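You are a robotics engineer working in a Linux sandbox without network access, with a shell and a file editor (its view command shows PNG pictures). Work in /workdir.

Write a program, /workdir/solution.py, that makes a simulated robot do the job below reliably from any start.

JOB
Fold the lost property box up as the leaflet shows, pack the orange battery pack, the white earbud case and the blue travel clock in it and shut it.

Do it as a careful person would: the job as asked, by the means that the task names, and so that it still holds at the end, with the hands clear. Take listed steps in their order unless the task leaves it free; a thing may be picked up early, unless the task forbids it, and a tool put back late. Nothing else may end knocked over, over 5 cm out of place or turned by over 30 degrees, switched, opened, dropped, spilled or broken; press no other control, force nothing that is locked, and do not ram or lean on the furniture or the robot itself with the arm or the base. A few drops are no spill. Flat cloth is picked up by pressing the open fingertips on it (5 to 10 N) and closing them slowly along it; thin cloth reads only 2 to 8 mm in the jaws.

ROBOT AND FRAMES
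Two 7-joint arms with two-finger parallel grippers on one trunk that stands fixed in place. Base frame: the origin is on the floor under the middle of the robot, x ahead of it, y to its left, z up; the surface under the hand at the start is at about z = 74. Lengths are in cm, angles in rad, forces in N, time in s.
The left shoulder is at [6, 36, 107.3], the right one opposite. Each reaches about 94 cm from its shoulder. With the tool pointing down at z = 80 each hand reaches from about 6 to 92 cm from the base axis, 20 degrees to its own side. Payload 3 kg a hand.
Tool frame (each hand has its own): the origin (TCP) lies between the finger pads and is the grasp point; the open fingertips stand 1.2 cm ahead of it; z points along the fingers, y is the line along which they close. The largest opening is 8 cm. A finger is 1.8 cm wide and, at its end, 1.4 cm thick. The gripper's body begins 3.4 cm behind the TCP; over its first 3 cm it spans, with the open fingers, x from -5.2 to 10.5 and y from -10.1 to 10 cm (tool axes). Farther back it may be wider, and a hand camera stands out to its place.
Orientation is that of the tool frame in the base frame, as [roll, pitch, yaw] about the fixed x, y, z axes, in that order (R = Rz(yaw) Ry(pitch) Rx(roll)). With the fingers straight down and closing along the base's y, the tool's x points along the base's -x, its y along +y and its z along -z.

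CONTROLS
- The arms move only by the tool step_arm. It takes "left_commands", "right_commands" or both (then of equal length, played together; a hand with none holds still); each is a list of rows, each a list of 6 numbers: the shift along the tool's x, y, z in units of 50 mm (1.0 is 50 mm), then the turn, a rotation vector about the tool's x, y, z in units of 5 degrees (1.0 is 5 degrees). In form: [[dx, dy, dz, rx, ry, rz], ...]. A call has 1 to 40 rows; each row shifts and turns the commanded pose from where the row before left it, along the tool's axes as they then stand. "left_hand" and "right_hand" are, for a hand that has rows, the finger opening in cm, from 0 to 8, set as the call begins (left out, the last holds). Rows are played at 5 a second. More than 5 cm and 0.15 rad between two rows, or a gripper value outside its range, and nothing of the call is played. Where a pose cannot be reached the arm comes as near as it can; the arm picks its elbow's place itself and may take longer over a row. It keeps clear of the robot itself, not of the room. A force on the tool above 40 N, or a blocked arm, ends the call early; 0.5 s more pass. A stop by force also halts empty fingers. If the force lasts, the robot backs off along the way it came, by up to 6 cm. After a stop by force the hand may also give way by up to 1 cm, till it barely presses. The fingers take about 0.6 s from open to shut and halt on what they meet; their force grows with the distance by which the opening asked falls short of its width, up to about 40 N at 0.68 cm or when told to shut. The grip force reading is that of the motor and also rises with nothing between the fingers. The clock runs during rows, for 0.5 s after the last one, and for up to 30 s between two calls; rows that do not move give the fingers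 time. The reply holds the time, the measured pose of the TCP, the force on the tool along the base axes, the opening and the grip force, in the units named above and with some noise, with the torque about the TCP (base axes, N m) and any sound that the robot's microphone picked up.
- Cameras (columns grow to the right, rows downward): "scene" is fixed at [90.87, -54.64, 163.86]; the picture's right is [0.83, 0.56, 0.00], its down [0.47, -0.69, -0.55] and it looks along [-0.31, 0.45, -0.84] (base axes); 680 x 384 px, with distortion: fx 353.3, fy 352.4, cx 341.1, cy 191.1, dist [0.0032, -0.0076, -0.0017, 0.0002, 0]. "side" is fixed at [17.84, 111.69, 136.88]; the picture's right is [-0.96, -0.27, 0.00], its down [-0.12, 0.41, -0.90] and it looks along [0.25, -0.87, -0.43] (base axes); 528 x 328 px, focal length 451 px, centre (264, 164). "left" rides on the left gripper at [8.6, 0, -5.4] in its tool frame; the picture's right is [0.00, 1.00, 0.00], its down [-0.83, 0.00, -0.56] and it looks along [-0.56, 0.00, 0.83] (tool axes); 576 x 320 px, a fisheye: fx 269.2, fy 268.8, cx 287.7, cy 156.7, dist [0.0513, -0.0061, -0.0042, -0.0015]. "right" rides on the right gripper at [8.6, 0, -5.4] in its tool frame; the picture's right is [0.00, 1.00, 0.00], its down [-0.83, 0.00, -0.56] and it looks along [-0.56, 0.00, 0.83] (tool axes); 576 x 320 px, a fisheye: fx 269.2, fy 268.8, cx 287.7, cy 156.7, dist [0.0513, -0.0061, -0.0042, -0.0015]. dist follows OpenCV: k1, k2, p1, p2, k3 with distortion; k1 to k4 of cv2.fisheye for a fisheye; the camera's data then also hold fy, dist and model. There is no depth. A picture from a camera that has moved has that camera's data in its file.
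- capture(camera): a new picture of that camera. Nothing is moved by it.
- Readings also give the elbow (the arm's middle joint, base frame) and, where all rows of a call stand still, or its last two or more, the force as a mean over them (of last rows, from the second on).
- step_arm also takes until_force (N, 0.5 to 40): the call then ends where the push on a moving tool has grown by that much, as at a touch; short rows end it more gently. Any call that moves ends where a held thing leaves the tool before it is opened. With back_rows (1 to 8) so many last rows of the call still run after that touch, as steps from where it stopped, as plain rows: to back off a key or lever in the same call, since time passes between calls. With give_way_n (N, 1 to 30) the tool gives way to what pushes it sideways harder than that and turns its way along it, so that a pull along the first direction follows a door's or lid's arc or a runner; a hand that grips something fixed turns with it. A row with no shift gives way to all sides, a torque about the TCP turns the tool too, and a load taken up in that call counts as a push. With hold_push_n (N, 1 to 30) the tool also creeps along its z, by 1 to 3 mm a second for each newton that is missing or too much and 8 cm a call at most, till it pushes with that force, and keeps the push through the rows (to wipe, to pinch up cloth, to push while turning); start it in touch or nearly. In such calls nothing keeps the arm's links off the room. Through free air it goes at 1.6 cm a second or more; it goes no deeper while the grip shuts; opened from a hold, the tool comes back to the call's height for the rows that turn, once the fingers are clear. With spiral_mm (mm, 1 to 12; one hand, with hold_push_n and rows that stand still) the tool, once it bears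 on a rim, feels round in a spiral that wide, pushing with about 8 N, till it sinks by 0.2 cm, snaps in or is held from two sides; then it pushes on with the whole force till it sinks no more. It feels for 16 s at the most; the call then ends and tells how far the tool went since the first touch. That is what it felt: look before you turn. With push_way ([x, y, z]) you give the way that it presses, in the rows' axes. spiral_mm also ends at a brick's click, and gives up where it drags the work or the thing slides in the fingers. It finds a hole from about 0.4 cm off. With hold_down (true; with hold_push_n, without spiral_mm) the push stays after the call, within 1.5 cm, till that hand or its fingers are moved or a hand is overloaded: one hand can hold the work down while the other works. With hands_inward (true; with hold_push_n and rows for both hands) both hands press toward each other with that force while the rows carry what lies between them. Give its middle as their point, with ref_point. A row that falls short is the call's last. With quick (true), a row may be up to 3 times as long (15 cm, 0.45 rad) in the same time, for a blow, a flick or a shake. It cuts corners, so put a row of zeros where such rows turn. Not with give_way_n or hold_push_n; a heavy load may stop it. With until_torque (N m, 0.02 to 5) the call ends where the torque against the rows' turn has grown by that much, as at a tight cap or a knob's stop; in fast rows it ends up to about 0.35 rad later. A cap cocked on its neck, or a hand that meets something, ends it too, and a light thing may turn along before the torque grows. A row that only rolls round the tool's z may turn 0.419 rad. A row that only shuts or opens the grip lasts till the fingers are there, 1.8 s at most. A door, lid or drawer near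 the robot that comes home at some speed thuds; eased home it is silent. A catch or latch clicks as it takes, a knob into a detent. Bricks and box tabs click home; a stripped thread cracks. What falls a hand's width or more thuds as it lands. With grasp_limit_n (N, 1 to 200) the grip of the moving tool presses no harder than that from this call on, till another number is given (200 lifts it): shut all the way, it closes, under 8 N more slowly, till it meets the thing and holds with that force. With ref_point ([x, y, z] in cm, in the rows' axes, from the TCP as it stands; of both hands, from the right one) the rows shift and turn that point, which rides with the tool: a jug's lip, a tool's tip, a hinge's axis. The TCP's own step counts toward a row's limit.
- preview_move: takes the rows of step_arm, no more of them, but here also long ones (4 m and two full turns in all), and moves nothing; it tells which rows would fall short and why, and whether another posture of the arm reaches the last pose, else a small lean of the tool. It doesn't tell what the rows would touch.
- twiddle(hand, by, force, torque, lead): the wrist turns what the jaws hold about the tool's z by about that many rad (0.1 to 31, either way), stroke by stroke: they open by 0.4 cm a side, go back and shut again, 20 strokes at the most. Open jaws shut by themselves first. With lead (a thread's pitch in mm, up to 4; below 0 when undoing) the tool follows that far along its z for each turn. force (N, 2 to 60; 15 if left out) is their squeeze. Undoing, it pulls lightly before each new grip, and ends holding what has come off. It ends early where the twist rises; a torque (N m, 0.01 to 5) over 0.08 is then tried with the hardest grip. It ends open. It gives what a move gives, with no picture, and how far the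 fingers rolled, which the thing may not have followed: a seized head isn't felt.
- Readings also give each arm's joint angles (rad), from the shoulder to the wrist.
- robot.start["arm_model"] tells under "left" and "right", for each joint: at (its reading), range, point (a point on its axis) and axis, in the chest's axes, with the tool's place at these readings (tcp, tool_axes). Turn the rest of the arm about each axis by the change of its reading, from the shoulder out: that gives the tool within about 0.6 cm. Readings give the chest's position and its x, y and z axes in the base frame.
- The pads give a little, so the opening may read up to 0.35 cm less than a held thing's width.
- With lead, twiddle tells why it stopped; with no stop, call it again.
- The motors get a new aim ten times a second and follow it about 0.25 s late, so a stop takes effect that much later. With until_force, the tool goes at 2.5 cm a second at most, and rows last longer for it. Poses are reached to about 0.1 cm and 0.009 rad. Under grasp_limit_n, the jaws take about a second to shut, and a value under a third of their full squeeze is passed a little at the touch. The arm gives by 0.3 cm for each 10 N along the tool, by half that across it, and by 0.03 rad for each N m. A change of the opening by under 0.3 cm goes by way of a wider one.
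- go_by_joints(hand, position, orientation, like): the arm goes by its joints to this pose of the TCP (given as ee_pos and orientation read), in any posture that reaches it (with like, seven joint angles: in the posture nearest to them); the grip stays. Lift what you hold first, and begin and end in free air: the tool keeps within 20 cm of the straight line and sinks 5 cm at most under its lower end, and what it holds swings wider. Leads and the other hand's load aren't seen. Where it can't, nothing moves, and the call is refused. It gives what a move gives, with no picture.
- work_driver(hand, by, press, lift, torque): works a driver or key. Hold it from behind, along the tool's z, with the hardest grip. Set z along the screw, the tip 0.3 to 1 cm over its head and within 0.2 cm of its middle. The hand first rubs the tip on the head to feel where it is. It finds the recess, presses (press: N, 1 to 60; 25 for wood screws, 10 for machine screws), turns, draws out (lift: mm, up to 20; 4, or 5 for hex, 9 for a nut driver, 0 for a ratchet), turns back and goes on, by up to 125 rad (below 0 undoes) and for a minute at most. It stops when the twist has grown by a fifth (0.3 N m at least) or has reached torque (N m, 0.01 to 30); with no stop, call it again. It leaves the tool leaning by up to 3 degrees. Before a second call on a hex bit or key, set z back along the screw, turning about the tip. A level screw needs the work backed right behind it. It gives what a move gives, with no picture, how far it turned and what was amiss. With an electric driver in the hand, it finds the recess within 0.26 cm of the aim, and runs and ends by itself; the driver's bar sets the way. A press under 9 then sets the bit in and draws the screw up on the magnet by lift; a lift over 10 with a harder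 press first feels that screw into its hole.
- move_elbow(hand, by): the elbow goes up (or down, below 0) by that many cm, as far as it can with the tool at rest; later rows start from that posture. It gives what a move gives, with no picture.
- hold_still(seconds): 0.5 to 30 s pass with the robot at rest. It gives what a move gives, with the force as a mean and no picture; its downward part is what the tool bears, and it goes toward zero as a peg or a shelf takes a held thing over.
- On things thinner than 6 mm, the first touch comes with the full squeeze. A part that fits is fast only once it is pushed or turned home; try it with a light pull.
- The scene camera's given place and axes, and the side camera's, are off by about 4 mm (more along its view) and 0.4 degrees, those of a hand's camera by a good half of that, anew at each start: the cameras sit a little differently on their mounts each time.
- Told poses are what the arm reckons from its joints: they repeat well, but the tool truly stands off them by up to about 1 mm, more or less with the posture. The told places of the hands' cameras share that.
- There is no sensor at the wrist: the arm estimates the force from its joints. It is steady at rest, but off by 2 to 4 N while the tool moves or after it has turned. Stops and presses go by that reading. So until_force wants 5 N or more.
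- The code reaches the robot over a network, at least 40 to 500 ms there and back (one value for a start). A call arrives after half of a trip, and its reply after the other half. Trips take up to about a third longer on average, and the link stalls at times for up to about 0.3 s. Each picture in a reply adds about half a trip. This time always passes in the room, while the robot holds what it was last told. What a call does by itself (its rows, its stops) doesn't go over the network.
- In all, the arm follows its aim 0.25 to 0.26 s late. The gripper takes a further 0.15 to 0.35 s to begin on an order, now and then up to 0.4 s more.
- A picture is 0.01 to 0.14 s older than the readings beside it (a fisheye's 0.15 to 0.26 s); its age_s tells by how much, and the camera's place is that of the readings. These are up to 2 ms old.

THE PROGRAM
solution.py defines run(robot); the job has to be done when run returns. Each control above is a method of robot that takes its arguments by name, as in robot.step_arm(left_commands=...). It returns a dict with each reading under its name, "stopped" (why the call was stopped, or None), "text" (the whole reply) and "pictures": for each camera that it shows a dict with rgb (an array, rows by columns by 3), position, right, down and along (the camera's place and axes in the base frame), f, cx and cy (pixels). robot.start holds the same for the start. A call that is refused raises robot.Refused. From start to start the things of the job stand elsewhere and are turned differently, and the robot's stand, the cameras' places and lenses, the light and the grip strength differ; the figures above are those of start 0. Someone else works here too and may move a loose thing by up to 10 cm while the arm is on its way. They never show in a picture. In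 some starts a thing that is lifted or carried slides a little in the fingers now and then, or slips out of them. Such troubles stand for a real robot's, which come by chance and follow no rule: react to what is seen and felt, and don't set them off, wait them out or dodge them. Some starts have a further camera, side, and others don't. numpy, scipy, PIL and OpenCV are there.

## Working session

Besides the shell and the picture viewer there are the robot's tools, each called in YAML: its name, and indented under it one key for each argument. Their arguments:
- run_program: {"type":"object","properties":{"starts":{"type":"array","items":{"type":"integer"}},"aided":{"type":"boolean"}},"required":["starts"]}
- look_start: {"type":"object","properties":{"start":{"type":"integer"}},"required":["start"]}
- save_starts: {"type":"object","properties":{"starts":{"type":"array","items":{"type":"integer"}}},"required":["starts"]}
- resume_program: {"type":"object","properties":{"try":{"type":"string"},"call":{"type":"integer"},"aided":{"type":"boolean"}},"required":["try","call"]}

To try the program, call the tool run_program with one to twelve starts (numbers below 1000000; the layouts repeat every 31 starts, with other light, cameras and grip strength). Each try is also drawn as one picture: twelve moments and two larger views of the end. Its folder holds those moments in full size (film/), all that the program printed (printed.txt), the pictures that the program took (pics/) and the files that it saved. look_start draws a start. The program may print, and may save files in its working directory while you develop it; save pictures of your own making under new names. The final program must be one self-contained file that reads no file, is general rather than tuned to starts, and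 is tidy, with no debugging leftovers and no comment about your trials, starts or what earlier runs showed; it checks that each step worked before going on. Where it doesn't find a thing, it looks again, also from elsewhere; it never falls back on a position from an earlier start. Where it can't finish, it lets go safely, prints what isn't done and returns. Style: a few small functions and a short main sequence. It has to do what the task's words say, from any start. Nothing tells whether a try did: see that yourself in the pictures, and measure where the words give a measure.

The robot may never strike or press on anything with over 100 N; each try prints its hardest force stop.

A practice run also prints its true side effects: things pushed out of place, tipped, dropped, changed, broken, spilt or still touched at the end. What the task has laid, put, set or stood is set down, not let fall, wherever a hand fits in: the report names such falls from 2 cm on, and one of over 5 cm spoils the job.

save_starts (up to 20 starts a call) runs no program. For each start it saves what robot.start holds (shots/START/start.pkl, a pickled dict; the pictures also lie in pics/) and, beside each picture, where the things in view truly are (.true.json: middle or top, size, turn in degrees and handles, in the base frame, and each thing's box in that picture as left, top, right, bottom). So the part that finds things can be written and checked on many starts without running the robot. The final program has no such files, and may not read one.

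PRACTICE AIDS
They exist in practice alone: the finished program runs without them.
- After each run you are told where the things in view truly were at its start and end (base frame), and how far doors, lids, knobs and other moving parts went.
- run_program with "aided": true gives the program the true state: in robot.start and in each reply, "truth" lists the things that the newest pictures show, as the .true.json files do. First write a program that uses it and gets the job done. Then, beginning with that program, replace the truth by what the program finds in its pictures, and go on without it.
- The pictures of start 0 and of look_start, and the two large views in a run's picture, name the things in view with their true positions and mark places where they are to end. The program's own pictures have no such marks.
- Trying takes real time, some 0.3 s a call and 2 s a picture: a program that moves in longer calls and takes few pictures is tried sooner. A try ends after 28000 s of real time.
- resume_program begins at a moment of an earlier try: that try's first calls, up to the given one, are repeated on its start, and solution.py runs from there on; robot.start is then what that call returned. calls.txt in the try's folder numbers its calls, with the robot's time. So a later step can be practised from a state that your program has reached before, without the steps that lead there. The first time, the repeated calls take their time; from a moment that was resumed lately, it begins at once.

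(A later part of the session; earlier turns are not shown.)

```bash
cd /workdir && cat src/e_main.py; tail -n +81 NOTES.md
```

```text
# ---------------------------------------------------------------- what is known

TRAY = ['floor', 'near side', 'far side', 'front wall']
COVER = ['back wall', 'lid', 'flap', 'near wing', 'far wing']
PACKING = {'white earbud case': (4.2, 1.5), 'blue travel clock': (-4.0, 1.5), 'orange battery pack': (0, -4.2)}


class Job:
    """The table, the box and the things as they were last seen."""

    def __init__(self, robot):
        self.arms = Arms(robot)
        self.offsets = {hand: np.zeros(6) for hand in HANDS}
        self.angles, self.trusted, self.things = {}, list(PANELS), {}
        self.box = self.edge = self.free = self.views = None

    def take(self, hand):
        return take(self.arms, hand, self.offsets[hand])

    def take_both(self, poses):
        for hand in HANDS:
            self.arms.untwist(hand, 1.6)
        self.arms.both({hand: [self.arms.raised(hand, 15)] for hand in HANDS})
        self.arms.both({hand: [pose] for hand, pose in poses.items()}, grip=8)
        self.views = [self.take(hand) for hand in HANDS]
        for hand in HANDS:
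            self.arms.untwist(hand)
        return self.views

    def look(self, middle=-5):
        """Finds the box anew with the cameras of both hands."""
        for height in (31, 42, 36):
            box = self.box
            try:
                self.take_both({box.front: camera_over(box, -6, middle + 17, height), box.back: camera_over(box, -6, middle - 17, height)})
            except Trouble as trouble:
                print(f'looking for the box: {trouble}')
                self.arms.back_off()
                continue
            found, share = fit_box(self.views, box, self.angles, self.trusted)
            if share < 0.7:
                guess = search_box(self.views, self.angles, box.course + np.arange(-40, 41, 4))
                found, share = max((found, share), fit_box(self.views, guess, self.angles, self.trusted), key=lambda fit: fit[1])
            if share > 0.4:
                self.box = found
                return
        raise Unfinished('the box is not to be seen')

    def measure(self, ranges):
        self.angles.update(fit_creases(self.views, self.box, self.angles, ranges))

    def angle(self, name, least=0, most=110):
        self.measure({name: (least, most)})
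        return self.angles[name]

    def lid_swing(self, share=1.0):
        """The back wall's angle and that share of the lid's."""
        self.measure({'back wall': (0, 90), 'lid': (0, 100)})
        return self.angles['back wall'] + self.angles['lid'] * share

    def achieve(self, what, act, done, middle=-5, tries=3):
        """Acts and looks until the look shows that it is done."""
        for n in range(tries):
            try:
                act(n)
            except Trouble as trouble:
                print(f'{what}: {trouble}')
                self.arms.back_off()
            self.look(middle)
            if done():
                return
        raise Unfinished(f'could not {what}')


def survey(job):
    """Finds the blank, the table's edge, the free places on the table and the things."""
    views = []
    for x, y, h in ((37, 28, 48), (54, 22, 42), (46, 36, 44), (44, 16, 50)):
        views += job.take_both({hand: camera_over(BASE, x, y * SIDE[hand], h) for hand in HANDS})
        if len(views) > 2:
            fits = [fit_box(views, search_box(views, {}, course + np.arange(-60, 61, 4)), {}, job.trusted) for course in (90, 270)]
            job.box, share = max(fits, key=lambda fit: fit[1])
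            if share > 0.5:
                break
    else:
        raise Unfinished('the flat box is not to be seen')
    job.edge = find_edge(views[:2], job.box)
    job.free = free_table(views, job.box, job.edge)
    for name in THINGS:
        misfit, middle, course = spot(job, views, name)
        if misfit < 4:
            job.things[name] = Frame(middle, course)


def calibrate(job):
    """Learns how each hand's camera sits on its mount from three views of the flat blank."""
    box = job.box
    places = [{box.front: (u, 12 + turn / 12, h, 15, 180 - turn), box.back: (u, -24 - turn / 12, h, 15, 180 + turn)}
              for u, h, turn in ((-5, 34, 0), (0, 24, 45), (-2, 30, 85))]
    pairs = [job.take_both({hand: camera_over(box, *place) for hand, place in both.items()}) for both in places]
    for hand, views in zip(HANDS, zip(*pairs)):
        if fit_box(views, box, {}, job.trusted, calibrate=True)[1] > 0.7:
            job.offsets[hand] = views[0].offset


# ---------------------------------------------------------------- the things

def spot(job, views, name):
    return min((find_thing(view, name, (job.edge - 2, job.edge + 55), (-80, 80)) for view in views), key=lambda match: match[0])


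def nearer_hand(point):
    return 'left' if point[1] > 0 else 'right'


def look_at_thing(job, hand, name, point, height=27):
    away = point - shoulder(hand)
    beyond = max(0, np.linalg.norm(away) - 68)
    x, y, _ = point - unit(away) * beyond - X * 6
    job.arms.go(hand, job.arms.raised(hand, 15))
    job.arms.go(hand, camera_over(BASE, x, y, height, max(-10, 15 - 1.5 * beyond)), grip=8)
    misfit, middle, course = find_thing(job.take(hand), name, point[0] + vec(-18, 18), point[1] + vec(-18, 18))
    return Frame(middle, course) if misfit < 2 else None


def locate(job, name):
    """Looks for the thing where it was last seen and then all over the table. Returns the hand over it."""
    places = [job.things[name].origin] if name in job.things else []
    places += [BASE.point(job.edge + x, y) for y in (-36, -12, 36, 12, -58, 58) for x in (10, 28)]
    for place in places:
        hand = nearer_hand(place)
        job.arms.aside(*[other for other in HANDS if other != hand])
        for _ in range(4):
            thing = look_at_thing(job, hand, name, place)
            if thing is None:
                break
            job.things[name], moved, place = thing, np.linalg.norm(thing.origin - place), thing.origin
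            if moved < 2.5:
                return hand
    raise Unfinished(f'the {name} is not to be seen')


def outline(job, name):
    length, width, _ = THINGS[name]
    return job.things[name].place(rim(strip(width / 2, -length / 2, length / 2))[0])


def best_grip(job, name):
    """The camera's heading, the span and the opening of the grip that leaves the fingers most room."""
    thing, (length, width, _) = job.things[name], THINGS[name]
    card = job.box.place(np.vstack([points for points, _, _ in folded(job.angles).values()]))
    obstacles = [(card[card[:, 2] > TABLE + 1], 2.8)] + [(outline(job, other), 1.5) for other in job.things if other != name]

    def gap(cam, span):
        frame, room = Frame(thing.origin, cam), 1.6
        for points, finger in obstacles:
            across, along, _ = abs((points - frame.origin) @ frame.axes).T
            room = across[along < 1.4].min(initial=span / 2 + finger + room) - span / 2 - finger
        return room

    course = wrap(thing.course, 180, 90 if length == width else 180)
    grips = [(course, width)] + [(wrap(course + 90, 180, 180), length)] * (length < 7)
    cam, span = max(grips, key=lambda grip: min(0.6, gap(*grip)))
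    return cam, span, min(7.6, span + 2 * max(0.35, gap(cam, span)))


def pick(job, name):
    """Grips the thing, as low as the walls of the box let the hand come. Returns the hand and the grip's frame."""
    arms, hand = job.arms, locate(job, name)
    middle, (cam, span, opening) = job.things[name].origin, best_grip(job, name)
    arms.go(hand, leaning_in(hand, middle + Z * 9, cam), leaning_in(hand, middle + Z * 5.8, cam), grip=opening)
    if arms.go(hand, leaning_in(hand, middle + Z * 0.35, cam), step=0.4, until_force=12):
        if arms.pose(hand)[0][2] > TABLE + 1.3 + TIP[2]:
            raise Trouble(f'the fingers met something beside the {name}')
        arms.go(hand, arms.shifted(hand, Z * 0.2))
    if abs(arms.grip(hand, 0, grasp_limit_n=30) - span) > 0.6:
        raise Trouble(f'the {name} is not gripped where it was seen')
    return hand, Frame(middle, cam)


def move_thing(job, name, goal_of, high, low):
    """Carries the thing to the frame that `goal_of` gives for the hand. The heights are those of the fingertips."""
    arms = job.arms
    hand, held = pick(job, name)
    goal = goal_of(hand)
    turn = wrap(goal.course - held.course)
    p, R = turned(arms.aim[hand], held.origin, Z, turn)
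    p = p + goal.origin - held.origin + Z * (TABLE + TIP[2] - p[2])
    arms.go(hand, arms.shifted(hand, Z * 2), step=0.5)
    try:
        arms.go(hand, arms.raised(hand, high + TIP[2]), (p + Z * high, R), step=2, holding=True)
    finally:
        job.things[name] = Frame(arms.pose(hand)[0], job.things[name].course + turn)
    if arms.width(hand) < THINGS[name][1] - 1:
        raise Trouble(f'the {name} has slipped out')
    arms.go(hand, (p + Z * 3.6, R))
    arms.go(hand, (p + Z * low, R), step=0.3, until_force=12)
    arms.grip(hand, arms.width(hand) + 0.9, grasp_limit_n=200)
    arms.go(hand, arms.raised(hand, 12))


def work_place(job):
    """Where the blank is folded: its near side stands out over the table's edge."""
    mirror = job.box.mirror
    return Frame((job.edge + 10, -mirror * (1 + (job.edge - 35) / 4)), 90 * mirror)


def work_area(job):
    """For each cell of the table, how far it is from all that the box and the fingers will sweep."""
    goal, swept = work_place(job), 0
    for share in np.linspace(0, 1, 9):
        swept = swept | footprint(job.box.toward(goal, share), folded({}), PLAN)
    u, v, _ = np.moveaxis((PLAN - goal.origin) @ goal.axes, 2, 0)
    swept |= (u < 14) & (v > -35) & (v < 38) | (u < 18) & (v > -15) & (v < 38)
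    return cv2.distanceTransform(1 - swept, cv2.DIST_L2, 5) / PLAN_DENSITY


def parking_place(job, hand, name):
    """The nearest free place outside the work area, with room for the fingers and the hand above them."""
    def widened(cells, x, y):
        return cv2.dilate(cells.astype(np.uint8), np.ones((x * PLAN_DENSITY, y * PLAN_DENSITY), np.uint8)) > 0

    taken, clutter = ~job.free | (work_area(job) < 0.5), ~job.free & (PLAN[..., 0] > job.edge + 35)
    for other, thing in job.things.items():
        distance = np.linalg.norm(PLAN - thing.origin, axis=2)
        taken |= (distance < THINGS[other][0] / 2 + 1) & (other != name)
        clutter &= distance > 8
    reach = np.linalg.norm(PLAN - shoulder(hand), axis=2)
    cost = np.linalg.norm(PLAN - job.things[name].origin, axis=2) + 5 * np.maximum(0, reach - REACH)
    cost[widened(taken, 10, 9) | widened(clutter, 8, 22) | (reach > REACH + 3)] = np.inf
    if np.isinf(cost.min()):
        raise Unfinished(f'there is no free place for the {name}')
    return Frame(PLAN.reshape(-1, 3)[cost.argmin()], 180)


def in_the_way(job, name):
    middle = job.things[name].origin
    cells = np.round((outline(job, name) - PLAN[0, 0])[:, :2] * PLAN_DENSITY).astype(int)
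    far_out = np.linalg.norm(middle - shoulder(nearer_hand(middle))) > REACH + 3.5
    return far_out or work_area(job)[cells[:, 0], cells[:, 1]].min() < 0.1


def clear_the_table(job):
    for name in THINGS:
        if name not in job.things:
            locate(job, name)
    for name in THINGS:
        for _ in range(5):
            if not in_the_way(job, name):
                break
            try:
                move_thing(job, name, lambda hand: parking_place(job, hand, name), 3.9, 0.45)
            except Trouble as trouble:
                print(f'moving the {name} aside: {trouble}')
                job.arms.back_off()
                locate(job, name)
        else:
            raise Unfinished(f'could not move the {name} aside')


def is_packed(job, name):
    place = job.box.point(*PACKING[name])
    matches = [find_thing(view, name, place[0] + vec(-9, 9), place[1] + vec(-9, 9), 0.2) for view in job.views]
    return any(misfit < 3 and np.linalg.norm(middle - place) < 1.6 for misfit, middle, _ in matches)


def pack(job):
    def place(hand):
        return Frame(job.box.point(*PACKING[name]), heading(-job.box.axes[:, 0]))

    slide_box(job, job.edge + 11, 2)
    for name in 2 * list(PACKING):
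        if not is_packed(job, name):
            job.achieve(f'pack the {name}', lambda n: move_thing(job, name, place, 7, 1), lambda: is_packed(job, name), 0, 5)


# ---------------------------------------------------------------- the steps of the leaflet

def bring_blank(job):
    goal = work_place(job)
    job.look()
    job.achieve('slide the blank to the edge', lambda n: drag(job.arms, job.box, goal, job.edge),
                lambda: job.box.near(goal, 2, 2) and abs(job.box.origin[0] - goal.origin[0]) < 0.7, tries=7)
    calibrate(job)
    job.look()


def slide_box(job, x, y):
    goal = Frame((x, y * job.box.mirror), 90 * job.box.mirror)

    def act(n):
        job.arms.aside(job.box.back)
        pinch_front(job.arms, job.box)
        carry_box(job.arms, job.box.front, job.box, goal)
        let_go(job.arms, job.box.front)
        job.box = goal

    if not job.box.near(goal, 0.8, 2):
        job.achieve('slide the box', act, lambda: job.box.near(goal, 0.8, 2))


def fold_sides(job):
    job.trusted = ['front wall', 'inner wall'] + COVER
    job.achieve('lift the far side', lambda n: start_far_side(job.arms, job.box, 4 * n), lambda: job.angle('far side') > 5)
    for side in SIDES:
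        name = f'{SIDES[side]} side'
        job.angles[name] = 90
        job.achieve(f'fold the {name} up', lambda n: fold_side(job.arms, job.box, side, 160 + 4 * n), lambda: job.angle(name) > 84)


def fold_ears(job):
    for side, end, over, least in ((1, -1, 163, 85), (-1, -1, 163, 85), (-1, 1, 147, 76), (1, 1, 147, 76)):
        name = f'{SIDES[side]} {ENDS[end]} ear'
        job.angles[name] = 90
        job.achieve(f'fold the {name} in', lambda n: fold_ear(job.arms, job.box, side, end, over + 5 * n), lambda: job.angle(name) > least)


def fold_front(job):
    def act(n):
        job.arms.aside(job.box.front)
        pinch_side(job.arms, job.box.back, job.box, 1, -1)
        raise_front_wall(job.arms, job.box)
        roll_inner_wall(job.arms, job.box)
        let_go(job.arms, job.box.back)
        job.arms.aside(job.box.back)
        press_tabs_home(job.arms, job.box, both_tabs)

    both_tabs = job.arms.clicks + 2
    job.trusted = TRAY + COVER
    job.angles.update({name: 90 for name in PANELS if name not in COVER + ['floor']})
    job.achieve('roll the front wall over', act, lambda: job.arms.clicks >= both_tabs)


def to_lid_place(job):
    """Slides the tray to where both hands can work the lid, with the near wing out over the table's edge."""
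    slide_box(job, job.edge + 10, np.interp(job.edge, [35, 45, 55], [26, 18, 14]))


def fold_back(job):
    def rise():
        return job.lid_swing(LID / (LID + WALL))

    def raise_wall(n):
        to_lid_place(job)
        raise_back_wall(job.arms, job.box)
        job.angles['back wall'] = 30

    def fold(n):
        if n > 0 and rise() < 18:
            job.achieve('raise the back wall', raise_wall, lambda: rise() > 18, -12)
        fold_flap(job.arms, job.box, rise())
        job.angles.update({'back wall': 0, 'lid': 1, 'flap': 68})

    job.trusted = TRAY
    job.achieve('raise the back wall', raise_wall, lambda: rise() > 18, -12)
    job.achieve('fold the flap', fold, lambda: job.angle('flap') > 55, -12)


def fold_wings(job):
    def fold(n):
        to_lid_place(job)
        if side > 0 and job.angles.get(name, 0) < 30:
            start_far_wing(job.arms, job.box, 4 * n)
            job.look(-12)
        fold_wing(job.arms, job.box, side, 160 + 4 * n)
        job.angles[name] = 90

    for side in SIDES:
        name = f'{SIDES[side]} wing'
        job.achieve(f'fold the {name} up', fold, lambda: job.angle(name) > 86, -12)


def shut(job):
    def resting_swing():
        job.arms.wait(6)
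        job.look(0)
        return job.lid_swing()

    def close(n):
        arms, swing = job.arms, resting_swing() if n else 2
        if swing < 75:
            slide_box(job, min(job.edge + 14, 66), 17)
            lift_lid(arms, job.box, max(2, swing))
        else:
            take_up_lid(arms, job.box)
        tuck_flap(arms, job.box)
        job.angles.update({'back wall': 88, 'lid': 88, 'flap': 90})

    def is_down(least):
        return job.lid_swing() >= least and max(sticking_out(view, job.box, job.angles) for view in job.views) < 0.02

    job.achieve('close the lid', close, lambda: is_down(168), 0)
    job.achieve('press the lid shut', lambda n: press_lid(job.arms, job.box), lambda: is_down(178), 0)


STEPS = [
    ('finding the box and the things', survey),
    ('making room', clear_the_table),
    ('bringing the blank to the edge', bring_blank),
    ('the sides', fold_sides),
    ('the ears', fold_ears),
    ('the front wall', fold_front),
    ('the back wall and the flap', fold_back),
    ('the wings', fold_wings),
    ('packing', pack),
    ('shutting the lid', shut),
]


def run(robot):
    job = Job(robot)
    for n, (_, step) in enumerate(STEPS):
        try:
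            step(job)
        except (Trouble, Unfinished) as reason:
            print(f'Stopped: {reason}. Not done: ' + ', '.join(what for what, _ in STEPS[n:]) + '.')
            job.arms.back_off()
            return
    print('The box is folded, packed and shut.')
```

```bash
cd /workdir && python3 dev/mk.py && python3 -c "import ast;ast.parse(open('solution.py').read())" && wc -l solution.py && cat dev/mk.py && cat dev/hook.py
```

```text
1496 solution.py
"""mk.py [subst=1] [stop=99] [resume=RUN:STEP] [final=1] -> solution.py"""
import sys,glob,pickle,base64,py_compile,numpy as np
o=dict(a.split('=') for a in sys.argv[1:])
core=''.join(open(f'/workdir/src/{n}.py').read() for n in ('a_head','b_arms','c_see','d_steps','e_main'))
if 'final' not in o:
    res=None
    if 'resume' in o:
        r,st=o['resume'].split(':'); d=glob.glob(f'/workdir/runs/{r}*')[0]
        n,k,state=pickle.load(open(f'{d}/state_{st}.pkl','rb'))
        if int(st)>1: state['free']=None
        res=(n,k,base64.b64encode(pickle.dumps(state)).decode()); print('resume',d,'call',n)
    core+=open('/workdir/dev/hook.py').read().replace('SUBST_FLAG',o.get('subst','0')).replace('RESUME_DATA',repr(res)).replace('STOP_AT',o.get('stop','99'))
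open('/workdir/solution.py','w').write(core); py_compile.compile('/workdir/solution.py',doraise=True)


# ======================= development hook =======================
import pickle, traceback, base64, time, atexit
np.set_printoptions(precision=2, suppress=True, linewidth=200)
SUBST = SUBST_FLAG
RESUME = RESUME_DATA
_print = print
DETAIL = []
def note(*a): DETAIL.append(' '.join(map(str, a)))
def print(*a):
    note(*a); _print(*a)
LOG, SHOTS, TRUTH, COUNT = [], [], {}, [RESUME[0] if RESUME else 0]
_call, _take, _look, _measure, _locate, _packed = Arms.call, Job.take, Job.look, Job.measure, locate, is_packed
def where():
    skip = ('call', 'hcall', 'play', 'go', 'both', 'grip', 'press', '<lambda>', '<module>', 'where', 'achieve', 'run', 'hrun', 'htake', 'hlook', 'take', 'wait', '<listcomp>', 'hlocate', 'take_both')
    return '/'.join(f.name for f in traceback.extract_stack() if 'solution' in f.filename and f.name not in skip)
def hcall(self, name, **a):
    COUNT[0] += 1
    r = _call(self, name, **a)
    LOG.append((COUNT[0], where(), name, a, {k: v for k, v in r.items() if k not in ('pictures', 'text')}))
    TRUTH.update({x['name']: x for x in r.get('truth') or []})
    extra = [l for l in r['text'].split('\n') if l and not l.startswith(('time', 'left_', 'right_', 'chest', 'left joints allow', 'right joints allow')) and 'stops so far' not in l and 'as much as was asked' not in l]
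    if extra and name != 'capture':
        (note if 'left the tool' in extra[0] or extra == ['heard: click, click'] else print)(f'  !![{COUNT[0]}] {where()}:', ' | '.join(extra)[:150])
    return r
Arms.call = hcall
def htake(self, hand):
    TRUTH_BEFORE = None
    v = _take(self, hand)
    SHOTS.append(dict(n=COUNT[0], tag=where(), hand=hand, picture=v.data, tool=self.arms.pose(hand), opening=self.arms.width(hand), offset=self.offsets[hand].copy(),
                      truth=dict(TRUTH), angles=dict(self.angles), trusted=list(self.trusted), edge=self.edge, box=self.box and (self.box.origin, self.box.course)))
    return v
Job.take = htake
def true_box():
    b = TRUTH.get('lost property box')
    return b and Frame(b['centre'], b['yaw'] - 90)
def true_angles(box):
    near, far = ('right', 'left')[::box.mirror]
    out = {}
    for name in PANELS:
        t = TRUTH.get('lost property box ' + name.replace('near', near).replace('far', far).replace('flap', 'lid flap').replace('wing', 'lid wing'))
        if t: out[name] = t['now']
    return out
def short(n): return ''.join(w[0] for w in n.split()).upper() if ' ' in n else n
LASTA = {}
def hlook(self, middle=-5):
    _look(self, middle)
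    t = true_box()
    if t:
        A = true_angles(t); ch = {n: a for n, a in A.items() if abs(a - LASTA.get(n, 0)) > 2}; LASTA.update(ch)
        d = (self.box.origin - t.origin) @ t.axes
        note(f'[{COUNT[0]}] {where()} box={t.origin[:2]},{wrap(t.course):.0f} err={d[:2]},{wrap(self.box.course - t.course):.1f}', *[f'{short(n)}={a:.0f}' for n, a in ch.items()])
        if SUBST and not self.box.near(t, 0.3, 1.5): self.box = t
        if SUBST: self.angles.update(A)
    else:
        note(f'[{COUNT[0]}] {where()} box={self.box.origin[:2]},{wrap(self.box.course):.1f}')
Job.look = hlook
def hmeasure(self, ranges):
    _measure(self, ranges)
    t = true_box(); A = true_angles(t) if t else {}
    note('   ', *[f'{n}: {self.angles[n]}' + (f' ({A[n]:.0f})' if n in A else '') for n in ranges],
         *([np.array([sticking_out(v, self.box, self.angles) for v in self.views]) * 100] if self.angles.get('lid', 0) > 50 else []))
Job.measure = hmeasure
def hlocate(job, name):
    hand = _locate(job, name); t = TRUTH.get(name); f = job.things[name]
    note(f'[{COUNT[0]}] {name[:5]} at {f.origin[:2]},{f.course:.0f}', *([f"err={f.origin[:2] - t['centre'][:2]},{wrap(f.course - t['yaw'], 0, 90):.0f}"] if t else []))
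    return hand
locate = hlocate
def hpacked(job, name):
    got = _packed(job, name); t = TRUTH.get(name)
    if t:
        p = (vec(*t['centre']) - job.box.origin) @ job.box.axes; true = bool(np.all(abs(p[:2]) < 8) and p[2] < 4)
        note(f'   {name[:5]} packed: seen {got} true {true} {p}')
        if SUBST: return true
    return got
is_packed = hpacked
_run = run
def run(robot):
    global STEPS
    def wrapped(n, step):
        def hrun(job):
            if RESUME and n < RESUME[1]: return
            if RESUME and n == RESUME[1]:
                job.__dict__.update(pickle.loads(base64.b64decode(RESUME[2])))
                job.box = Frame(*job.box); job.things = {k: Frame(*v) for k, v in job.things.items()}
            state = {k: v for k, v in job.__dict__.items() if k not in ('arms', 'views')}
            if job.box:
                state.update(box=(job.box.origin, job.box.course), things={k: (v.origin, v.course) for k, v in job.things.items()})
                pickle.dump((COUNT[0], n, state), open(f'state_{n}.pkl', 'wb'))
            if n >= STOP_AT: raise SystemExit
            step(job)
            if n == 0: note('edge', job.edge, 'box', job.box.origin[:2], round(job.box.course), {k[:5]: v.origin[:2] for k, v in job.things.items()})
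        return hrun
    STEPS = [(what, wrapped(n, step)) for n, (what, step) in enumerate(STEPS)]
    if 'left_ee_pos' not in robot.start:
        robot.start = robot.hold_still(seconds=0.5); COUNT[0] += 1
    TRUTH.update({x['name']: x for x in robot.start.get('truth') or []})
    try:
        _run(robot)
    except SystemExit:
        pass
    finally:
        pickle.dump((LOG, SHOTS), open('log.pkl', 'wb'))
        open('detail.txt', 'w').write('\n'.join(DETAIL) + '\n')
```

run_program:
  starts: [95,72,73,75,76,77]
  aided: true

```text
start 95: the program ran to its end; ended at 1174 s after 555 calls; force stops 1, the hardest at 40 N; side effects: none; picture: runs/045_start95/film.png
truly, at the start (base frame, cm): lost property box middle [64.1, 16.0, 74.1], turned 162.0 degrees; orange battery pack middle [56.6, -33.9, 75.0], turned -115.0 degrees; lost property box inside top [64.1, 15.9, 74.2], turned 162.0 degrees; white earbud case middle [85.7, -32.0, 75.1], turned -90.0 degrees; blue travel clock middle [69.1, 43.4, 74.9], turned 88.0 degrees; lost property box right side middle [52.5, 19.7, 74.1], turned to 0.0 degrees (shut 90.0, open 0.0); lost property box right front ear middle [55.9, 30.3, 74.1], turned to -0.0 degrees (shut 90.0, open 0.0); lost property box right back ear middle [49.2, 9.2, 74.1], turned to 0.0 degrees (shut 90.0, open 0.0); lost property box lid flap middle [54.4, -14.6, 74.1], turned to 0.0 degrees (shut 90.0, open 0.0); lost property box front wall middle [67.4, 26.5, 74.1], turned to -0.0 degrees (shut 90.0, open 0.0); lost property box left lid wing middle [68.2, -8.5, 74.1], turned to 0.0 degrees (shut 90.0, open 0.0); lost property box wall top middle [68.3, 29.3, 74.1], turned to -0.0 degrees (shut 90.0, open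 0.0); lost property box inner wall middle [69.1, 31.9, 74.1], turned to -0.0 degrees (shut 90.0, open 0.0); lost property box lid middle [57.5, -4.8, 74.1], turned to 0.0 degrees (shut 90.0, open 0.0); lost property box back wall middle [60.8, 5.4, 74.1], turned to -0.0 degrees (shut 90.0, open 0.0); lost property box right lid wing middle [46.6, -1.7, 74.1], turned to 0.0 degrees (shut 90.0, open 0.0)
truly, at the end (base frame, cm): lost property box middle [58.8, 16.9, 74.1], turned -179.0 degrees; orange battery pack middle [58.7, 12.6, 75.2], turned -178.0 degrees; lost property box inside top [58.8, 16.8, 74.2], turned -179.0 degrees; white earbud case middle [62.9, 18.4, 75.3], turned 1.0 degrees; blue travel clock middle [54.6, 18.3, 75.1], turned 90.0 degrees; lost property box wall top middle [58.7, 25.2, 79.3], turned to 87.0 degrees (shut 90.0, open 0.0); lost property box lid flap middle [58.7, 24.5, 77.1], turned to 87.5 degrees (shut 90.0, open 0.0); lost property box front wall middle [58.7, 25.4, 76.7], turned to 89.5 degrees (shut 90.0, open 0.0); lost property box back wall middle [59.0, 8.3, 76.7], turned to 87.7 degrees (shut 90.0, open 0.0); lost property box inner wall middle [58.7, 24.9, 76.8], turned to 92.2 degrees (shut 90.0, open 0.0); lost property box left front ear middle [65.3, 25.3, 76.7], turned to 89.6 degrees (shut 90.0, open 0.0); lost property box left back ear middle [65.8, 8.8, 76.7], turned to 89.5 degrees (shut 90.0, open 0.0); lost property box right front ear middle [52.0, 25.0, 76.7], turned to 89.6 degrees (shut 90.0, open 0.0); lost property box right back ear middle [52.1, 8.5, 76.7], turned to 89.5 degrees (shut 90.0, open 0.0); lost property box lid middle [58.8, 16.4, 79.3], turned to 92.3 degrees (shut 90.0, open 0.0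); lost property box left lid wing middle [67.9, 16.9, 77.2], turned to 94.3 degrees (shut 90.0, open 0.0)
truly, parts that move: lost property box right side turns from 90 (shut) to 0 (open) degrees: 0 at the start, 0 to 154.7 on the way, 89.4 at the end; lost property box right front ear turns from 90 (shut) to 0 (open) degrees: -0 at the start, -47.4 to 141.9 on the way, 89.6 at the end; lost property box right back ear turns from 90 (shut) to 0 (open) degrees: 0 at the start, -48.4 to 158.2 on the way, 89.5 at the end; lost property box lid flap turns from 90 (shut) to 0 (open) degrees: 0 at the start, 0 to 119.7 on the way, 87.5 at the end; lost property box front wall turns from 90 (shut) to 0 (open) degrees: -0 at the start, -0.1 to 90.6 on the way, 89.5 at the end; lost property box left lid wing turns from 90 (shut) to 0 (open) degrees: 0 at the start, -0.1 to 161.2 on the way, 94.3 at the end; lost property box wall top turns from 90 (shut) to 0 (open) degrees: -0 at the start, -0 to 100.4 on the way, 87 at the end; lost property box inner wall turns from 90 (shut) to 0 (open) degrees: -0 at the start, -0 to 107.6 on the way, 92.2 at the end
moving the orange battery pack aside: stopped in row 13 (right hand): the held thing left the tool; the commanded pose is now the measured one
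moving the orange battery pack aside: the fingers met something beside the orange battery pack
  !![82] bring_blank/drag: stopped in row 28 (left hand): the force on the tool passed its limit at 40 N (the readings are from after the stop); the commanded pose is now the me
slide the blank to the edge: stopped in row 28 (left hand): the force on the tool passed its limit at 40 N (the readings are from after the stop); the commanded pose is now the measured one
The box is folded, packed and shut.

start 72: the program ran to its end; ended at 1226 s after 517 calls; force stops 0; side effects: none; picture: runs/045_start72/film.png
truly, at the start (base frame, cm): lost property box middle [60.6, 15.7, 74.1], turned 172.0 degrees; orange battery pack middle [53.5, -36.9, 75.0], turned 149.0 degrees; lost property box inside top [60.6, 15.6, 74.2], turned 172.0 degrees; white earbud case middle [47.0, -24.8, 75.1], turned -121.0 degrees; blue travel clock middle [67.5, 42.2, 74.9], turned 166.0 degrees; lost property box right front ear middle [50.0, 28.4, 74.1], turned to -0.0 degrees (shut 90.0, open 0.0); lost property box wall top middle [62.4, 29.5, 74.1], turned to -0.0 degrees (shut 90.0, open 0.0); lost property box front wall middle [62.0, 26.7, 74.1], turned to -0.0 degrees (shut 90.0, open 0.0); lost property box inner wall middle [62.8, 32.2, 74.1], turned to -0.0 degrees (shut 90.0, open 0.0); lost property box right side middle [48.5, 17.3, 74.1], turned to 0.0 degrees (shut 90.0, open 0.0); lost property box lid flap middle [56.3, -16.1, 74.1], turned to 0.0 degrees (shut 90.0, open 0.0); lost property box left front ear middle [74.1, 25.1, 74.1], turned to -0.0 degrees (shut 90.0, open 0.0); lost property box lid middle [57.7, -5.9, 74.1], turned to 0.0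 degrees (shut 90.0, open 0.0); lost property box left lid wing middle [68.8, -7.8, 74.1], turned to 0.0 degrees (shut 90.0, open 0.0); lost property box right back ear middle [47.0, 6.4, 74.1], turned to 0.0 degrees (shut 90.0, open 0.0); lost property box left side middle [72.7, 14.1, 74.1], turned to 0.0 degrees (shut 90.0, open 0.0)
truly, at the end (base frame, cm): lost property box middle [53.7, 16.7, 74.1], turned -179.0 degrees; orange battery pack middle [53.8, 12.9, 75.2], turned -179.0 degrees; lost property box inside top [53.7, 16.6, 74.2], turned -179.0 degrees; white earbud case middle [57.9, 18.7, 75.3], turned -179.0 degrees; blue travel clock middle [49.7, 18.5, 75.1], turned -179.0 degrees; lost property box wall top middle [53.5, 25.0, 79.3], turned to 85.5 degrees (shut 90.0, open 0.0); lost property box lid flap middle [53.5, 24.3, 77.1], turned to 87.7 degrees (shut 90.0, open 0.0); lost property box back wall middle [53.9, 8.2, 76.7], turned to 87.8 degrees (shut 90.0, open 0.0); lost property box front wall middle [53.5, 25.2, 76.7], turned to 89.5 degrees (shut 90.0, open 0.0); lost property box inner wall middle [53.5, 24.7, 76.8], turned to 93.7 degrees (shut 90.0, open 0.0); lost property box left front ear middle [60.2, 25.1, 76.7], turned to 89.6 degrees (shut 90.0, open 0.0); lost property box left back ear middle [60.7, 8.7, 76.7], turned to 90.4 degrees (shut 90.0, open 0.0); lost property box right front ear middle [46.8, 24.8, 76.7], turned to 89.6 degrees (shut 90.0, open 0.0); lost property box right back ear middle [47.0, 8.4, 76.7], turned to 90.5 degrees (shut 90.0, open 0.0); lost property box lid middle [53.7, 16.2, 79.3], turned to 92.2 degrees (shut 90.0, open 0.0); lost property box left lid wing middle [62.8, 16.7, 77.3],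 turned to 94.0 degrees (shut 90.0, open 0.0)
truly, parts that move: lost property box right front ear turns from 90 (shut) to 0 (open) degrees: -0 at the start, -29.7 to 142.2 on the way, 89.6 at the end; lost property box wall top turns from 90 (shut) to 0 (open) degrees: -0 at the start, -0 to 100.2 on the way, 85.5 at the end; lost property box front wall turns from 90 (shut) to 0 (open) degrees: -0 at the start, -0 to 90.6 on the way, 89.5 at the end; lost property box inner wall turns from 90 (shut) to 0 (open) degrees: -0 at the start, -0 to 106.1 on the way, 93.7 at the end; lost property box right side turns from 90 (shut) to 0 (open) degrees: 0 at the start, 0 to 150.8 on the way, 89.5 at the end; lost property box lid flap turns from 90 (shut) to 0 (open) degrees: 0 at the start, -1 to 119.5 on the way, 87.7 at the end; lost property box left front ear turns from 90 (shut) to 0 (open) degrees: -0 at the start, -49.4 to 143 on the way, 89.6 at the end; lost property box lid turns from 90 (shut) to 0 (open) degrees: 0 at the start, -1.2 to 92.2 on the way, 92.2 at the end
  !![196] fold_ears/fold_ear: stopped in row 1 (left hand): the arm was blocked (arm near the other arm); the commanded pose is now the measured one
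fold the near back ear in: stopped in row 1 (left hand): the arm was blocked (arm near the other arm); the commanded pose is now the measured one
The box is folded, packed and shut.

start 73: the program ran to its end; ended at 1161 s after 526 calls; force stops 1, the hardest at 40 N; side effects: none; picture: runs/045_start73/film.png
truly, at the start (base frame, cm): lost property box middle [61.5, 15.2, 74.1], turned 171.0 degrees; orange battery pack middle [52.9, -29.4, 75.0], turned 49.0 degrees; lost property box inside top [61.5, 15.1, 74.2], turned 171.0 degrees; white earbud case middle [73.0, -27.3, 75.1], turned 166.0 degrees; blue travel clock middle [66.1, 40.4, 74.9], turned 88.0 degrees; lost property box right front ear middle [51.2, 28.1, 74.1], turned to -0.0 degrees (shut 90.0, open 0.0); lost property box right side middle [49.5, 17.1, 74.1], turned to 0.0 degrees (shut 90.0, open 0.0); lost property box front wall middle [63.3, 26.1, 74.1], turned to -0.0 degrees (shut 90.0, open 0.0); lost property box wall top middle [63.7, 28.9, 74.1], turned to -0.0 degrees (shut 90.0, open 0.0); lost property box inner wall middle [64.1, 31.7, 74.1], turned to -0.0 degrees (shut 90.0, open 0.0); lost property box lid flap middle [56.5, -16.5, 74.1], turned to 0.0 degrees (shut 90.0, open 0.0); lost property box right back ear middle [47.8, 6.2, 74.1], turned to 0.0 degrees (shut 90.0, open 0.0); lost property box back wall middle [59.8, 4.3, 74.1], turned to -0.0 degrees (shut 90.0, open 0.0); lost property box lid middle [58.1, -6.3, 74.1], turned to 0.0 degrees (shut 90.0, open 0.0); lost property box left front ear middle [75.3, 24.3, 74.1], turned to -0.0 degrees (shut 90.0, open 0.0); lost property box right lid wing middle [46.8, -4.9, 74.1], turned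 to 0.0 degrees (shut 90.0, open 0.0)
truly, at the end (base frame, cm): lost property box middle [59.0, 17.0, 74.1], turned -179.0 degrees; orange battery pack middle [58.8, 12.7, 75.2], turned 3.0 degrees; lost property box inside top [59.0, 16.8, 74.2], turned -179.0 degrees; white earbud case middle [63.3, 18.4, 75.3], turned -179.0 degrees; blue travel clock middle [54.8, 18.5, 75.1], turned 91.0 degrees; lost property box wall top middle [58.9, 25.2, 79.3], turned to 86.3 degrees (shut 90.0, open 0.0); lost property box lid flap middle [58.9, 24.6, 77.2], turned to 87.7 degrees (shut 90.0, open 0.0); lost property box back wall middle [59.1, 8.4, 76.7], turned to 87.7 degrees (shut 90.0, open 0.0); lost property box front wall middle [58.9, 25.4, 76.7], turned to 89.5 degrees (shut 90.0, open 0.0); lost property box inner wall middle [58.9, 24.9, 76.8], turned to 92.9 degrees (shut 90.0, open 0.0); lost property box left front ear middle [65.5, 25.3, 76.7], turned to 89.6 degrees (shut 90.0, open 0.0); lost property box left back ear middle [65.9, 8.8, 76.7], turned to 89.5 degrees (shut 90.0, open 0.0); lost property box right back ear middle [52.2, 8.6, 76.7], turned to 89.5 degrees (shut 90.0, open 0.0); lost property box right front ear middle [52.2, 25.1, 76.7], turned to 89.6 degrees (shut 90.0, open 0.0); lost property box lid middle [59.0, 16.4, 79.3], turned to 92.1 degrees (shut 90.0, open 0.0); lost property box left lid wing middle [68.1, 16.9, 77.3], turned to 94.7 degrees (shut 90.0, open 0.0)
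truly, parts that move: lost property box right front ear turns from 90 (shut) to 0 (open) degrees: -0 at the start, -27.3 to 140.4 on the way, 89.6 at the end; lost property box right side turns from 90 (shut) to 0 (open) degrees: 0 at the start, 0 to 149.7 on the way, 89.2 at the end; lost property box front wall turns from 90 (shut) to 0 (open) degrees: -0 at the start, -0 to 90.6 on the way, 89.5 at the end; lost property box wall top turns from 90 (shut) to 0 (open) degrees: -0 at the start, -0 to 102.3 on the way, 86.3 at the end; lost property box inner wall turns from 90 (shut) to 0 (open) degrees: -0 at the start, -0 to 105.3 on the way, 92.9 at the end; lost property box lid flap turns from 90 (shut) to 0 (open) degrees: 0 at the start, -0.6 to 120.4 on the way, 87.7 at the end; lost property box right back ear turns from 90 (shut) to 0 (open) degrees: 0 at the start, -27.7 to 158 on the way, 89.5 at the end; lost property box back wall turns from 90 (shut) to 0 (open) degrees: -0 at the start, -0.7 to 90.5 on the way, 87.7 at the end
  !![35] bring_blank/drag: stopped in row 11 (left hand): the force on the tool passed its limit at 40 N (the readings are from after the stop); the commanded pose is now the me
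slide the blank to the edge: stopped in row 11 (left hand): the force on the tool passed its limit at 40 N (the readings are from after the stop); the commanded pose is now the measured one
pack the blue travel clock: the blue travel clock is not gripped where it was seen
The box is folded, packed and shut.

start 75: the program ran to its end; ended at 1140 s after 532 calls; force stops 1, the hardest at 40 N; side effects: none; picture: runs/045_start75/film.png
truly, at the start (base frame, cm): lost property box middle [64.3, 13.1, 74.1], turned 162.0 degrees; orange battery pack middle [60.2, -30.5, 75.0], turned -68.0 degrees; lost property box inside top [64.3, 13.0, 74.2], turned 162.0 degrees; white earbud case middle [73.8, -31.9, 75.1], turned -146.0 degrees; blue travel clock middle [52.0, 36.0, 74.9], turned -6.0 degrees; lost property box lid flap middle [54.2, -17.3, 74.1], turned to 0.0 degrees (shut 90.0, open 0.0); lost property box left lid wing middle [68.1, -11.5, 74.1], turned to 0.0 degrees (shut 90.0, open 0.0); lost property box lid middle [57.4, -7.6, 74.1], turned to 0.0 degrees (shut 90.0, open 0.0); lost property box right front ear middle [56.3, 27.5, 74.1], turned to -0.0 degrees (shut 90.0, open 0.0); lost property box right lid wing middle [46.6, -4.4, 74.1], turned to 0.0 degrees (shut 90.0, open 0.0); lost property box left back ear middle [72.4, -1.2, 74.1], turned to 0.0 degrees (shut 90.0, open 0.0); lost property box right side middle [52.7, 16.9, 74.1], turned to 0.0 degrees (shut 90.0, open 0.0); lost property box back wall middle [60.8, 2.6, 74.1], turned to -0.0 degrees (shut 90.0, open 0.0); lost property box front wall middle [67.8, 23.6, 74.1], turned to -0.0 degrees (shut 90.0, open 0.0); lost property box wall top middle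 [68.7, 26.3, 74.1], turned to -0.0 degrees (shut 90.0, open 0.0); lost property box inner wall middle [69.6, 28.9, 74.1], turned to -0.0 degrees (shut 90.0, open 0.0)
truly, at the end (base frame, cm): lost property box middle [58.7, 16.9, 74.1], turned -179.0 degrees; orange battery pack middle [58.8, 12.8, 75.2], turned 1.0 degrees; lost property box inside top [58.7, 16.8, 74.2], turned -179.0 degrees; white earbud case middle [63.0, 18.4, 75.3], turned -179.0 degrees; blue travel clock middle [54.6, 18.4, 75.1], turned 1.0 degrees; lost property box wall top middle [58.6, 25.2, 79.3], turned to 84.2 degrees (shut 90.0, open 0.0); lost property box back wall middle [58.9, 8.4, 76.7], turned to 87.7 degrees (shut 90.0, open 0.0); lost property box front wall middle [58.6, 25.4, 76.7], turned to 89.5 degrees (shut 90.0, open 0.0); lost property box lid flap middle [58.6, 24.6, 77.0], turned to 87.4 degrees (shut 90.0, open 0.0); lost property box inner wall middle [58.6, 24.9, 76.8], turned to 95.0 degrees (shut 90.0, open 0.0); lost property box left front ear middle [65.3, 25.3, 76.7], turned to 89.6 degrees (shut 90.0, open 0.0); lost property box left back ear middle [65.7, 8.8, 76.7], turned to 89.5 degrees (shut 90.0, open 0.0); lost property box right front ear middle [51.9, 25.1, 76.7], turned to 89.6 degrees (shut 90.0, open 0.0); lost property box right back ear middle [52.0, 8.6, 76.7], turned to 89.6 degrees (shut 90.0, open 0.0); lost property box lid middle [58.7, 16.4, 79.3], turned to 92.5 degrees (shut 90.0, open 0.0); lost property box left lid wing middle [67.8, 16.9, 77.2], turned to 94.1 degrees (shut 90.0, open 0.0)
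truly, parts that move: lost property box lid flap turns from 90 (shut) to 0 (open) degrees: 0 at the start, 0 to 119.9 on the way, 87.4 at the end; lost property box left lid wing turns from 90 (shut) to 0 (open) degrees: 0 at the start, -0.1 to 160.8 on the way, 94.1 at the end; lost property box lid turns from 90 (shut) to 0 (open) degrees: 0 at the start, -2.3 to 92.5 on the way, 92.5 at the end; lost property box right front ear turns from 90 (shut) to 0 (open) degrees: -0 at the start, -29.1 to 140.2 on the way, 89.6 at the end; lost property box right lid wing turns from 90 (shut) to 0 (open) degrees: 0 at the start, 0 to 157.6 on the way, 91.8 at the end; lost property box left back ear turns from 90 (shut) to 0 (open) degrees: 0 at the start, -38.9 to 157.3 on the way, 89.5 at the end; lost property box right side turns from 90 (shut) to 0 (open) degrees: 0 at the start, 0 to 151.4 on the way, 89.3 at the end; lost property box back wall turns from 90 (shut) to 0 (open) degrees: -0 at the start, -0.4 to 90.5 on the way, 87.7 at the end
  !![59] bring_blank/drag: stopped in row 6 (right hand): the force on the tool passed its limit at 40 N (the readings are from after the stop); the commanded pose is now the me
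slide the blank to the edge: stopped in row 6 (right hand): the force on the tool passed its limit at 40 N (the readings are from after the stop); the commanded pose is now the measured one
The box is folded, packed and shut.

start 76: the program ran to its end; ended at 1036 s after 479 calls; force stops 0; side effects: none; picture: runs/045_start76/film.png
truly, at the start (base frame, cm): lost property box middle [53.9, -0.4, 74.1], turned -169.0 degrees; orange battery pack middle [48.1, -43.3, 75.0], turned 84.0 degrees; lost property box inside top [53.9, -0.5, 74.2], turned -169.0 degrees; white earbud case middle [63.5, -41.2, 75.1], turned 87.0 degrees; blue travel clock middle [66.2, 21.0, 74.9], turned 47.0 degrees; lost property box front wall middle [51.8, 10.5, 74.1], turned to -0.0 degrees (shut 90.0, open 0.0); lost property box wall top middle [51.3, 13.2, 74.1], turned to -0.0 degrees (shut 90.0, open 0.0); lost property box inner wall middle [50.8, 16.0, 74.1], turned to -0.0 degrees (shut 90.0, open 0.0); lost property box left front ear middle [63.8, 12.8, 74.1], turned to -0.0 degrees (shut 90.0, open 0.0); lost property box right lid wing middle [46.9, -24.3, 74.1], turned to 0.0 degrees (shut 90.0, open 0.0); lost property box right front ear middle [39.8, 8.3, 74.1], turned to -0.0 degrees (shut 90.0, open 0.0); lost property box left side middle [65.9, 1.9, 74.1], turned to 0.0 degrees (shut 90.0, open 0.0); lost property box lid flap middle [59.9, -31.9, 74.1], turned to 0.0 degrees (shut 90.0, open 0.0); lost property box lid middle [58.0, -21.8, 74.1], turned to 0.0 degrees (shut 90.0, open 0.0); lost property box right side middle [41.9, -2.7, 74.1], turned to 0.0 degrees (shut 90.0, open 0.0); lost property box right back ear middle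 [44.0, -13.5, 74.1], turned to 0.0 degrees (shut 90.0, open 0.0)
truly, at the end (base frame, cm): lost property box middle [53.8, 17.1, 74.1], turned -179.0 degrees; orange battery pack middle [53.7, 12.9, 75.2], turned 0.0 degrees; lost property box inside top [53.8, 17.0, 74.2], turned -179.0 degrees; white earbud case middle [57.8, 18.5, 75.3], turned 179.0 degrees; blue travel clock middle [49.7, 18.5, 75.1], turned 90.0 degrees; lost property box wall top middle [53.7, 25.4, 79.3], turned to 85.4 degrees (shut 90.0, open 0.0); lost property box front wall middle [53.7, 25.6, 76.7], turned to 89.5 degrees (shut 90.0, open 0.0); lost property box back wall middle [53.9, 8.5, 76.7], turned to 87.7 degrees (shut 90.0, open 0.0); lost property box lid flap middle [53.7, 24.7, 77.0], turned to 87.2 degrees (shut 90.0, open 0.0); lost property box inner wall middle [53.7, 25.1, 76.8], turned to 93.7 degrees (shut 90.0, open 0.0); lost property box left front ear middle [60.3, 25.4, 76.7], turned to 89.6 degrees (shut 90.0, open 0.0); lost property box left back ear middle [60.7, 9.0, 76.7], turned to 89.5 degrees (shut 90.0, open 0.0); lost property box right front ear middle [47.0, 25.2, 76.7], turned to 89.6 degrees (shut 90.0, open 0.0); lost property box right back ear middle [47.1, 8.7, 76.7], turned to 89.5 degrees (shut 90.0, open 0.0); lost property box lid middle [53.8, 16.5, 79.2], turned to 92.6 degrees (shut 90.0, open 0.0); lost property box left lid wing middle [62.9, 17.0, 77.2], turned to 94.1 degrees (shut 90.0, open 0.0)
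truly, parts that move: lost property box front wall turns from 90 (shut) to 0 (open) degrees: -0 at the start, -0 to 90.6 on the way, 89.5 at the end; lost property box wall top turns from 90 (shut) to 0 (open) degrees: -0 at the start, -0 to 99.4 on the way, 85.4 at the end; lost property box inner wall turns from 90 (shut) to 0 (open) degrees: -0 at the start, -0 to 107.5 on the way, 93.7 at the end; lost property box left front ear turns from 90 (shut) to 0 (open) degrees: -0 at the start, -54.1 to 141.7 on the way, 89.6 at the end; lost property box right lid wing turns from 90 (shut) to 0 (open) degrees: 0 at the start, 0 to 158.6 on the way, 92.5 at the end; lost property box right front ear turns from 90 (shut) to 0 (open) degrees: -0 at the start, -29.7 to 141.1 on the way, 89.6 at the end; lost property box left side turns from 90 (shut) to 0 (open) degrees: 0 at the start, -0.1 to 156.2 on the way, 89.9 at the end; lost property box lid flap turns from 90 (shut) to 0 (open) degrees: 0 at the start, -0.7 to 123.4 on the way, 87.2 at the end
moving the blue travel clock aside: stopped in row 12 (left hand): the held thing left the tool; the commanded pose is now the measured one
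The box is folded, packed and shut.

start 77: the program ran to its end; ended at 1102 s after 477 calls; force stops 0; side effects: none; picture: runs/045_start77/film.png
truly, at the start (base frame, cm): lost property box middle [63.1, 5.4, 74.1], turned -157.0 degrees; orange battery pack middle [61.5, -45.8, 75.0], turned 65.0 degrees; lost property box inside top [63.2, 5.3, 74.2], turned -157.0 degrees; white earbud case middle [52.2, -35.2, 75.1], turned 31.0 degrees; blue travel clock middle [83.5, 31.7, 74.9], turned -176.0 degrees; lost property box left front ear middle [70.0, 20.4, 74.1], turned to -0.0 degrees (shut 90.0, open 0.0); lost property box left side middle [74.4, 10.1, 74.1], turned to 0.0 degrees (shut 90.0, open 0.0); lost property box front wall middle [58.8, 15.6, 74.1], turned to -0.0 degrees (shut 90.0, open 0.0); lost property box wall top middle [57.7, 18.2, 74.1], turned to -0.0 degrees (shut 90.0, open 0.0); lost property box inner wall middle [56.6, 20.8, 74.1], turned to -0.0 degrees (shut 90.0, open 0.0); lost property box left back ear middle [78.6, 0.0, 74.1], turned to 0.0 degrees (shut 90.0, open 0.0); lost property box back wall middle [67.4, -4.8, 74.1], turned to -0.0 degrees (shut 90.0, open 0.0); lost property box right front ear middle [47.6, 11.0, 74.1], turned to -0.0 degrees (shut 90.0, open 0.0); lost property box right lid wing middle [61.2, -19.4, 74.1], turned to 0.0 degrees (shut 90.0, open 0.0); lost property box right side middle [51.8, 0.7, 74.1], turned to 0.0 degrees (shut 90.0, open 0.0); lost property box right back ear middle [56.1, -9.5, 74.1], turned to 0.0 degrees (shut 90.0, open 0.0)
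truly, at the end (base frame, cm): lost property box middle [58.6, 16.8, 74.1], turned -180.0 degrees; orange battery pack middle [58.7, 13.0, 75.2], turned 1.0 degrees; lost property box inside top [58.6, 16.7, 74.2], turned -180.0 degrees; white earbud case middle [62.9, 18.6, 75.3], turned 0.0 degrees; blue travel clock middle [54.7, 18.6, 75.1], turned -176.0 degrees; lost property box wall top middle [58.6, 25.1, 79.3], turned to 84.1 degrees (shut 90.0, open 0.0); lost property box front wall middle [58.6, 25.3, 76.7], turned to 89.5 degrees (shut 90.0, open 0.0); lost property box back wall middle [58.6, 8.3, 76.7], turned to 87.7 degrees (shut 90.0, open 0.0); lost property box lid flap middle [58.6, 24.5, 77.0], turned to 87.4 degrees (shut 90.0, open 0.0); lost property box inner wall middle [58.6, 24.8, 76.8], turned to 95.1 degrees (shut 90.0, open 0.0); lost property box left front ear middle [65.3, 25.1, 76.7], turned to 89.6 degrees (shut 90.0, open 0.0); lost property box left back ear middle [65.5, 8.6, 76.7], turned to 89.5 degrees (shut 90.0, open 0.0); lost property box right front ear middle [51.9, 25.1, 76.7], turned to 89.6 degrees (shut 90.0, open 0.0); lost property box right back ear middle [51.8, 8.6, 76.7], turned to 89.5 degrees (shut 90.0, open 0.0); lost property box lid middle [58.6, 16.3, 79.3], turned to 92.5 degrees (shut 90.0, open 0.0); lost property box left lid wing middle [67.7, 16.7, 77.2], turned to 93.2 degrees (shut 90.0, open 0.0)
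truly, parts that move: lost property box left front ear turns from 90 (shut) to 0 (open) degrees: -0 at the start, -36.5 to 142.1 on the way, 89.6 at the end; lost property box left side turns from 90 (shut) to 0 (open) degrees: 0 at the start, -0.1 to 152.1 on the way, 89.9 at the end; lost property box front wall turns from 90 (shut) to 0 (open) degrees: -0 at the start, -0 to 90.6 on the way, 89.5 at the end; lost property box wall top turns from 90 (shut) to 0 (open) degrees: -0 at the start, -0.1 to 99 on the way, 84.1 at the end; lost property box inner wall turns from 90 (shut) to 0 (open) degrees: -0 at the start, -0.1 to 107.4 on the way, 95.1 at the end; lost property box left back ear turns from 90 (shut) to 0 (open) degrees: 0 at the start, -33.7 to 159.4 on the way, 89.5 at the end; lost property box back wall turns from 90 (shut) to 0 (open) degrees: -0 at the start, -0.4 to 90.5 on the way, 87.7 at the end; lost property box right front ear turns from 90 (shut) to 0 (open) degrees: -0 at the start, -43.6 to 141.5 on the way, 89.6 at the end
The box is folded, packed and shut.
```

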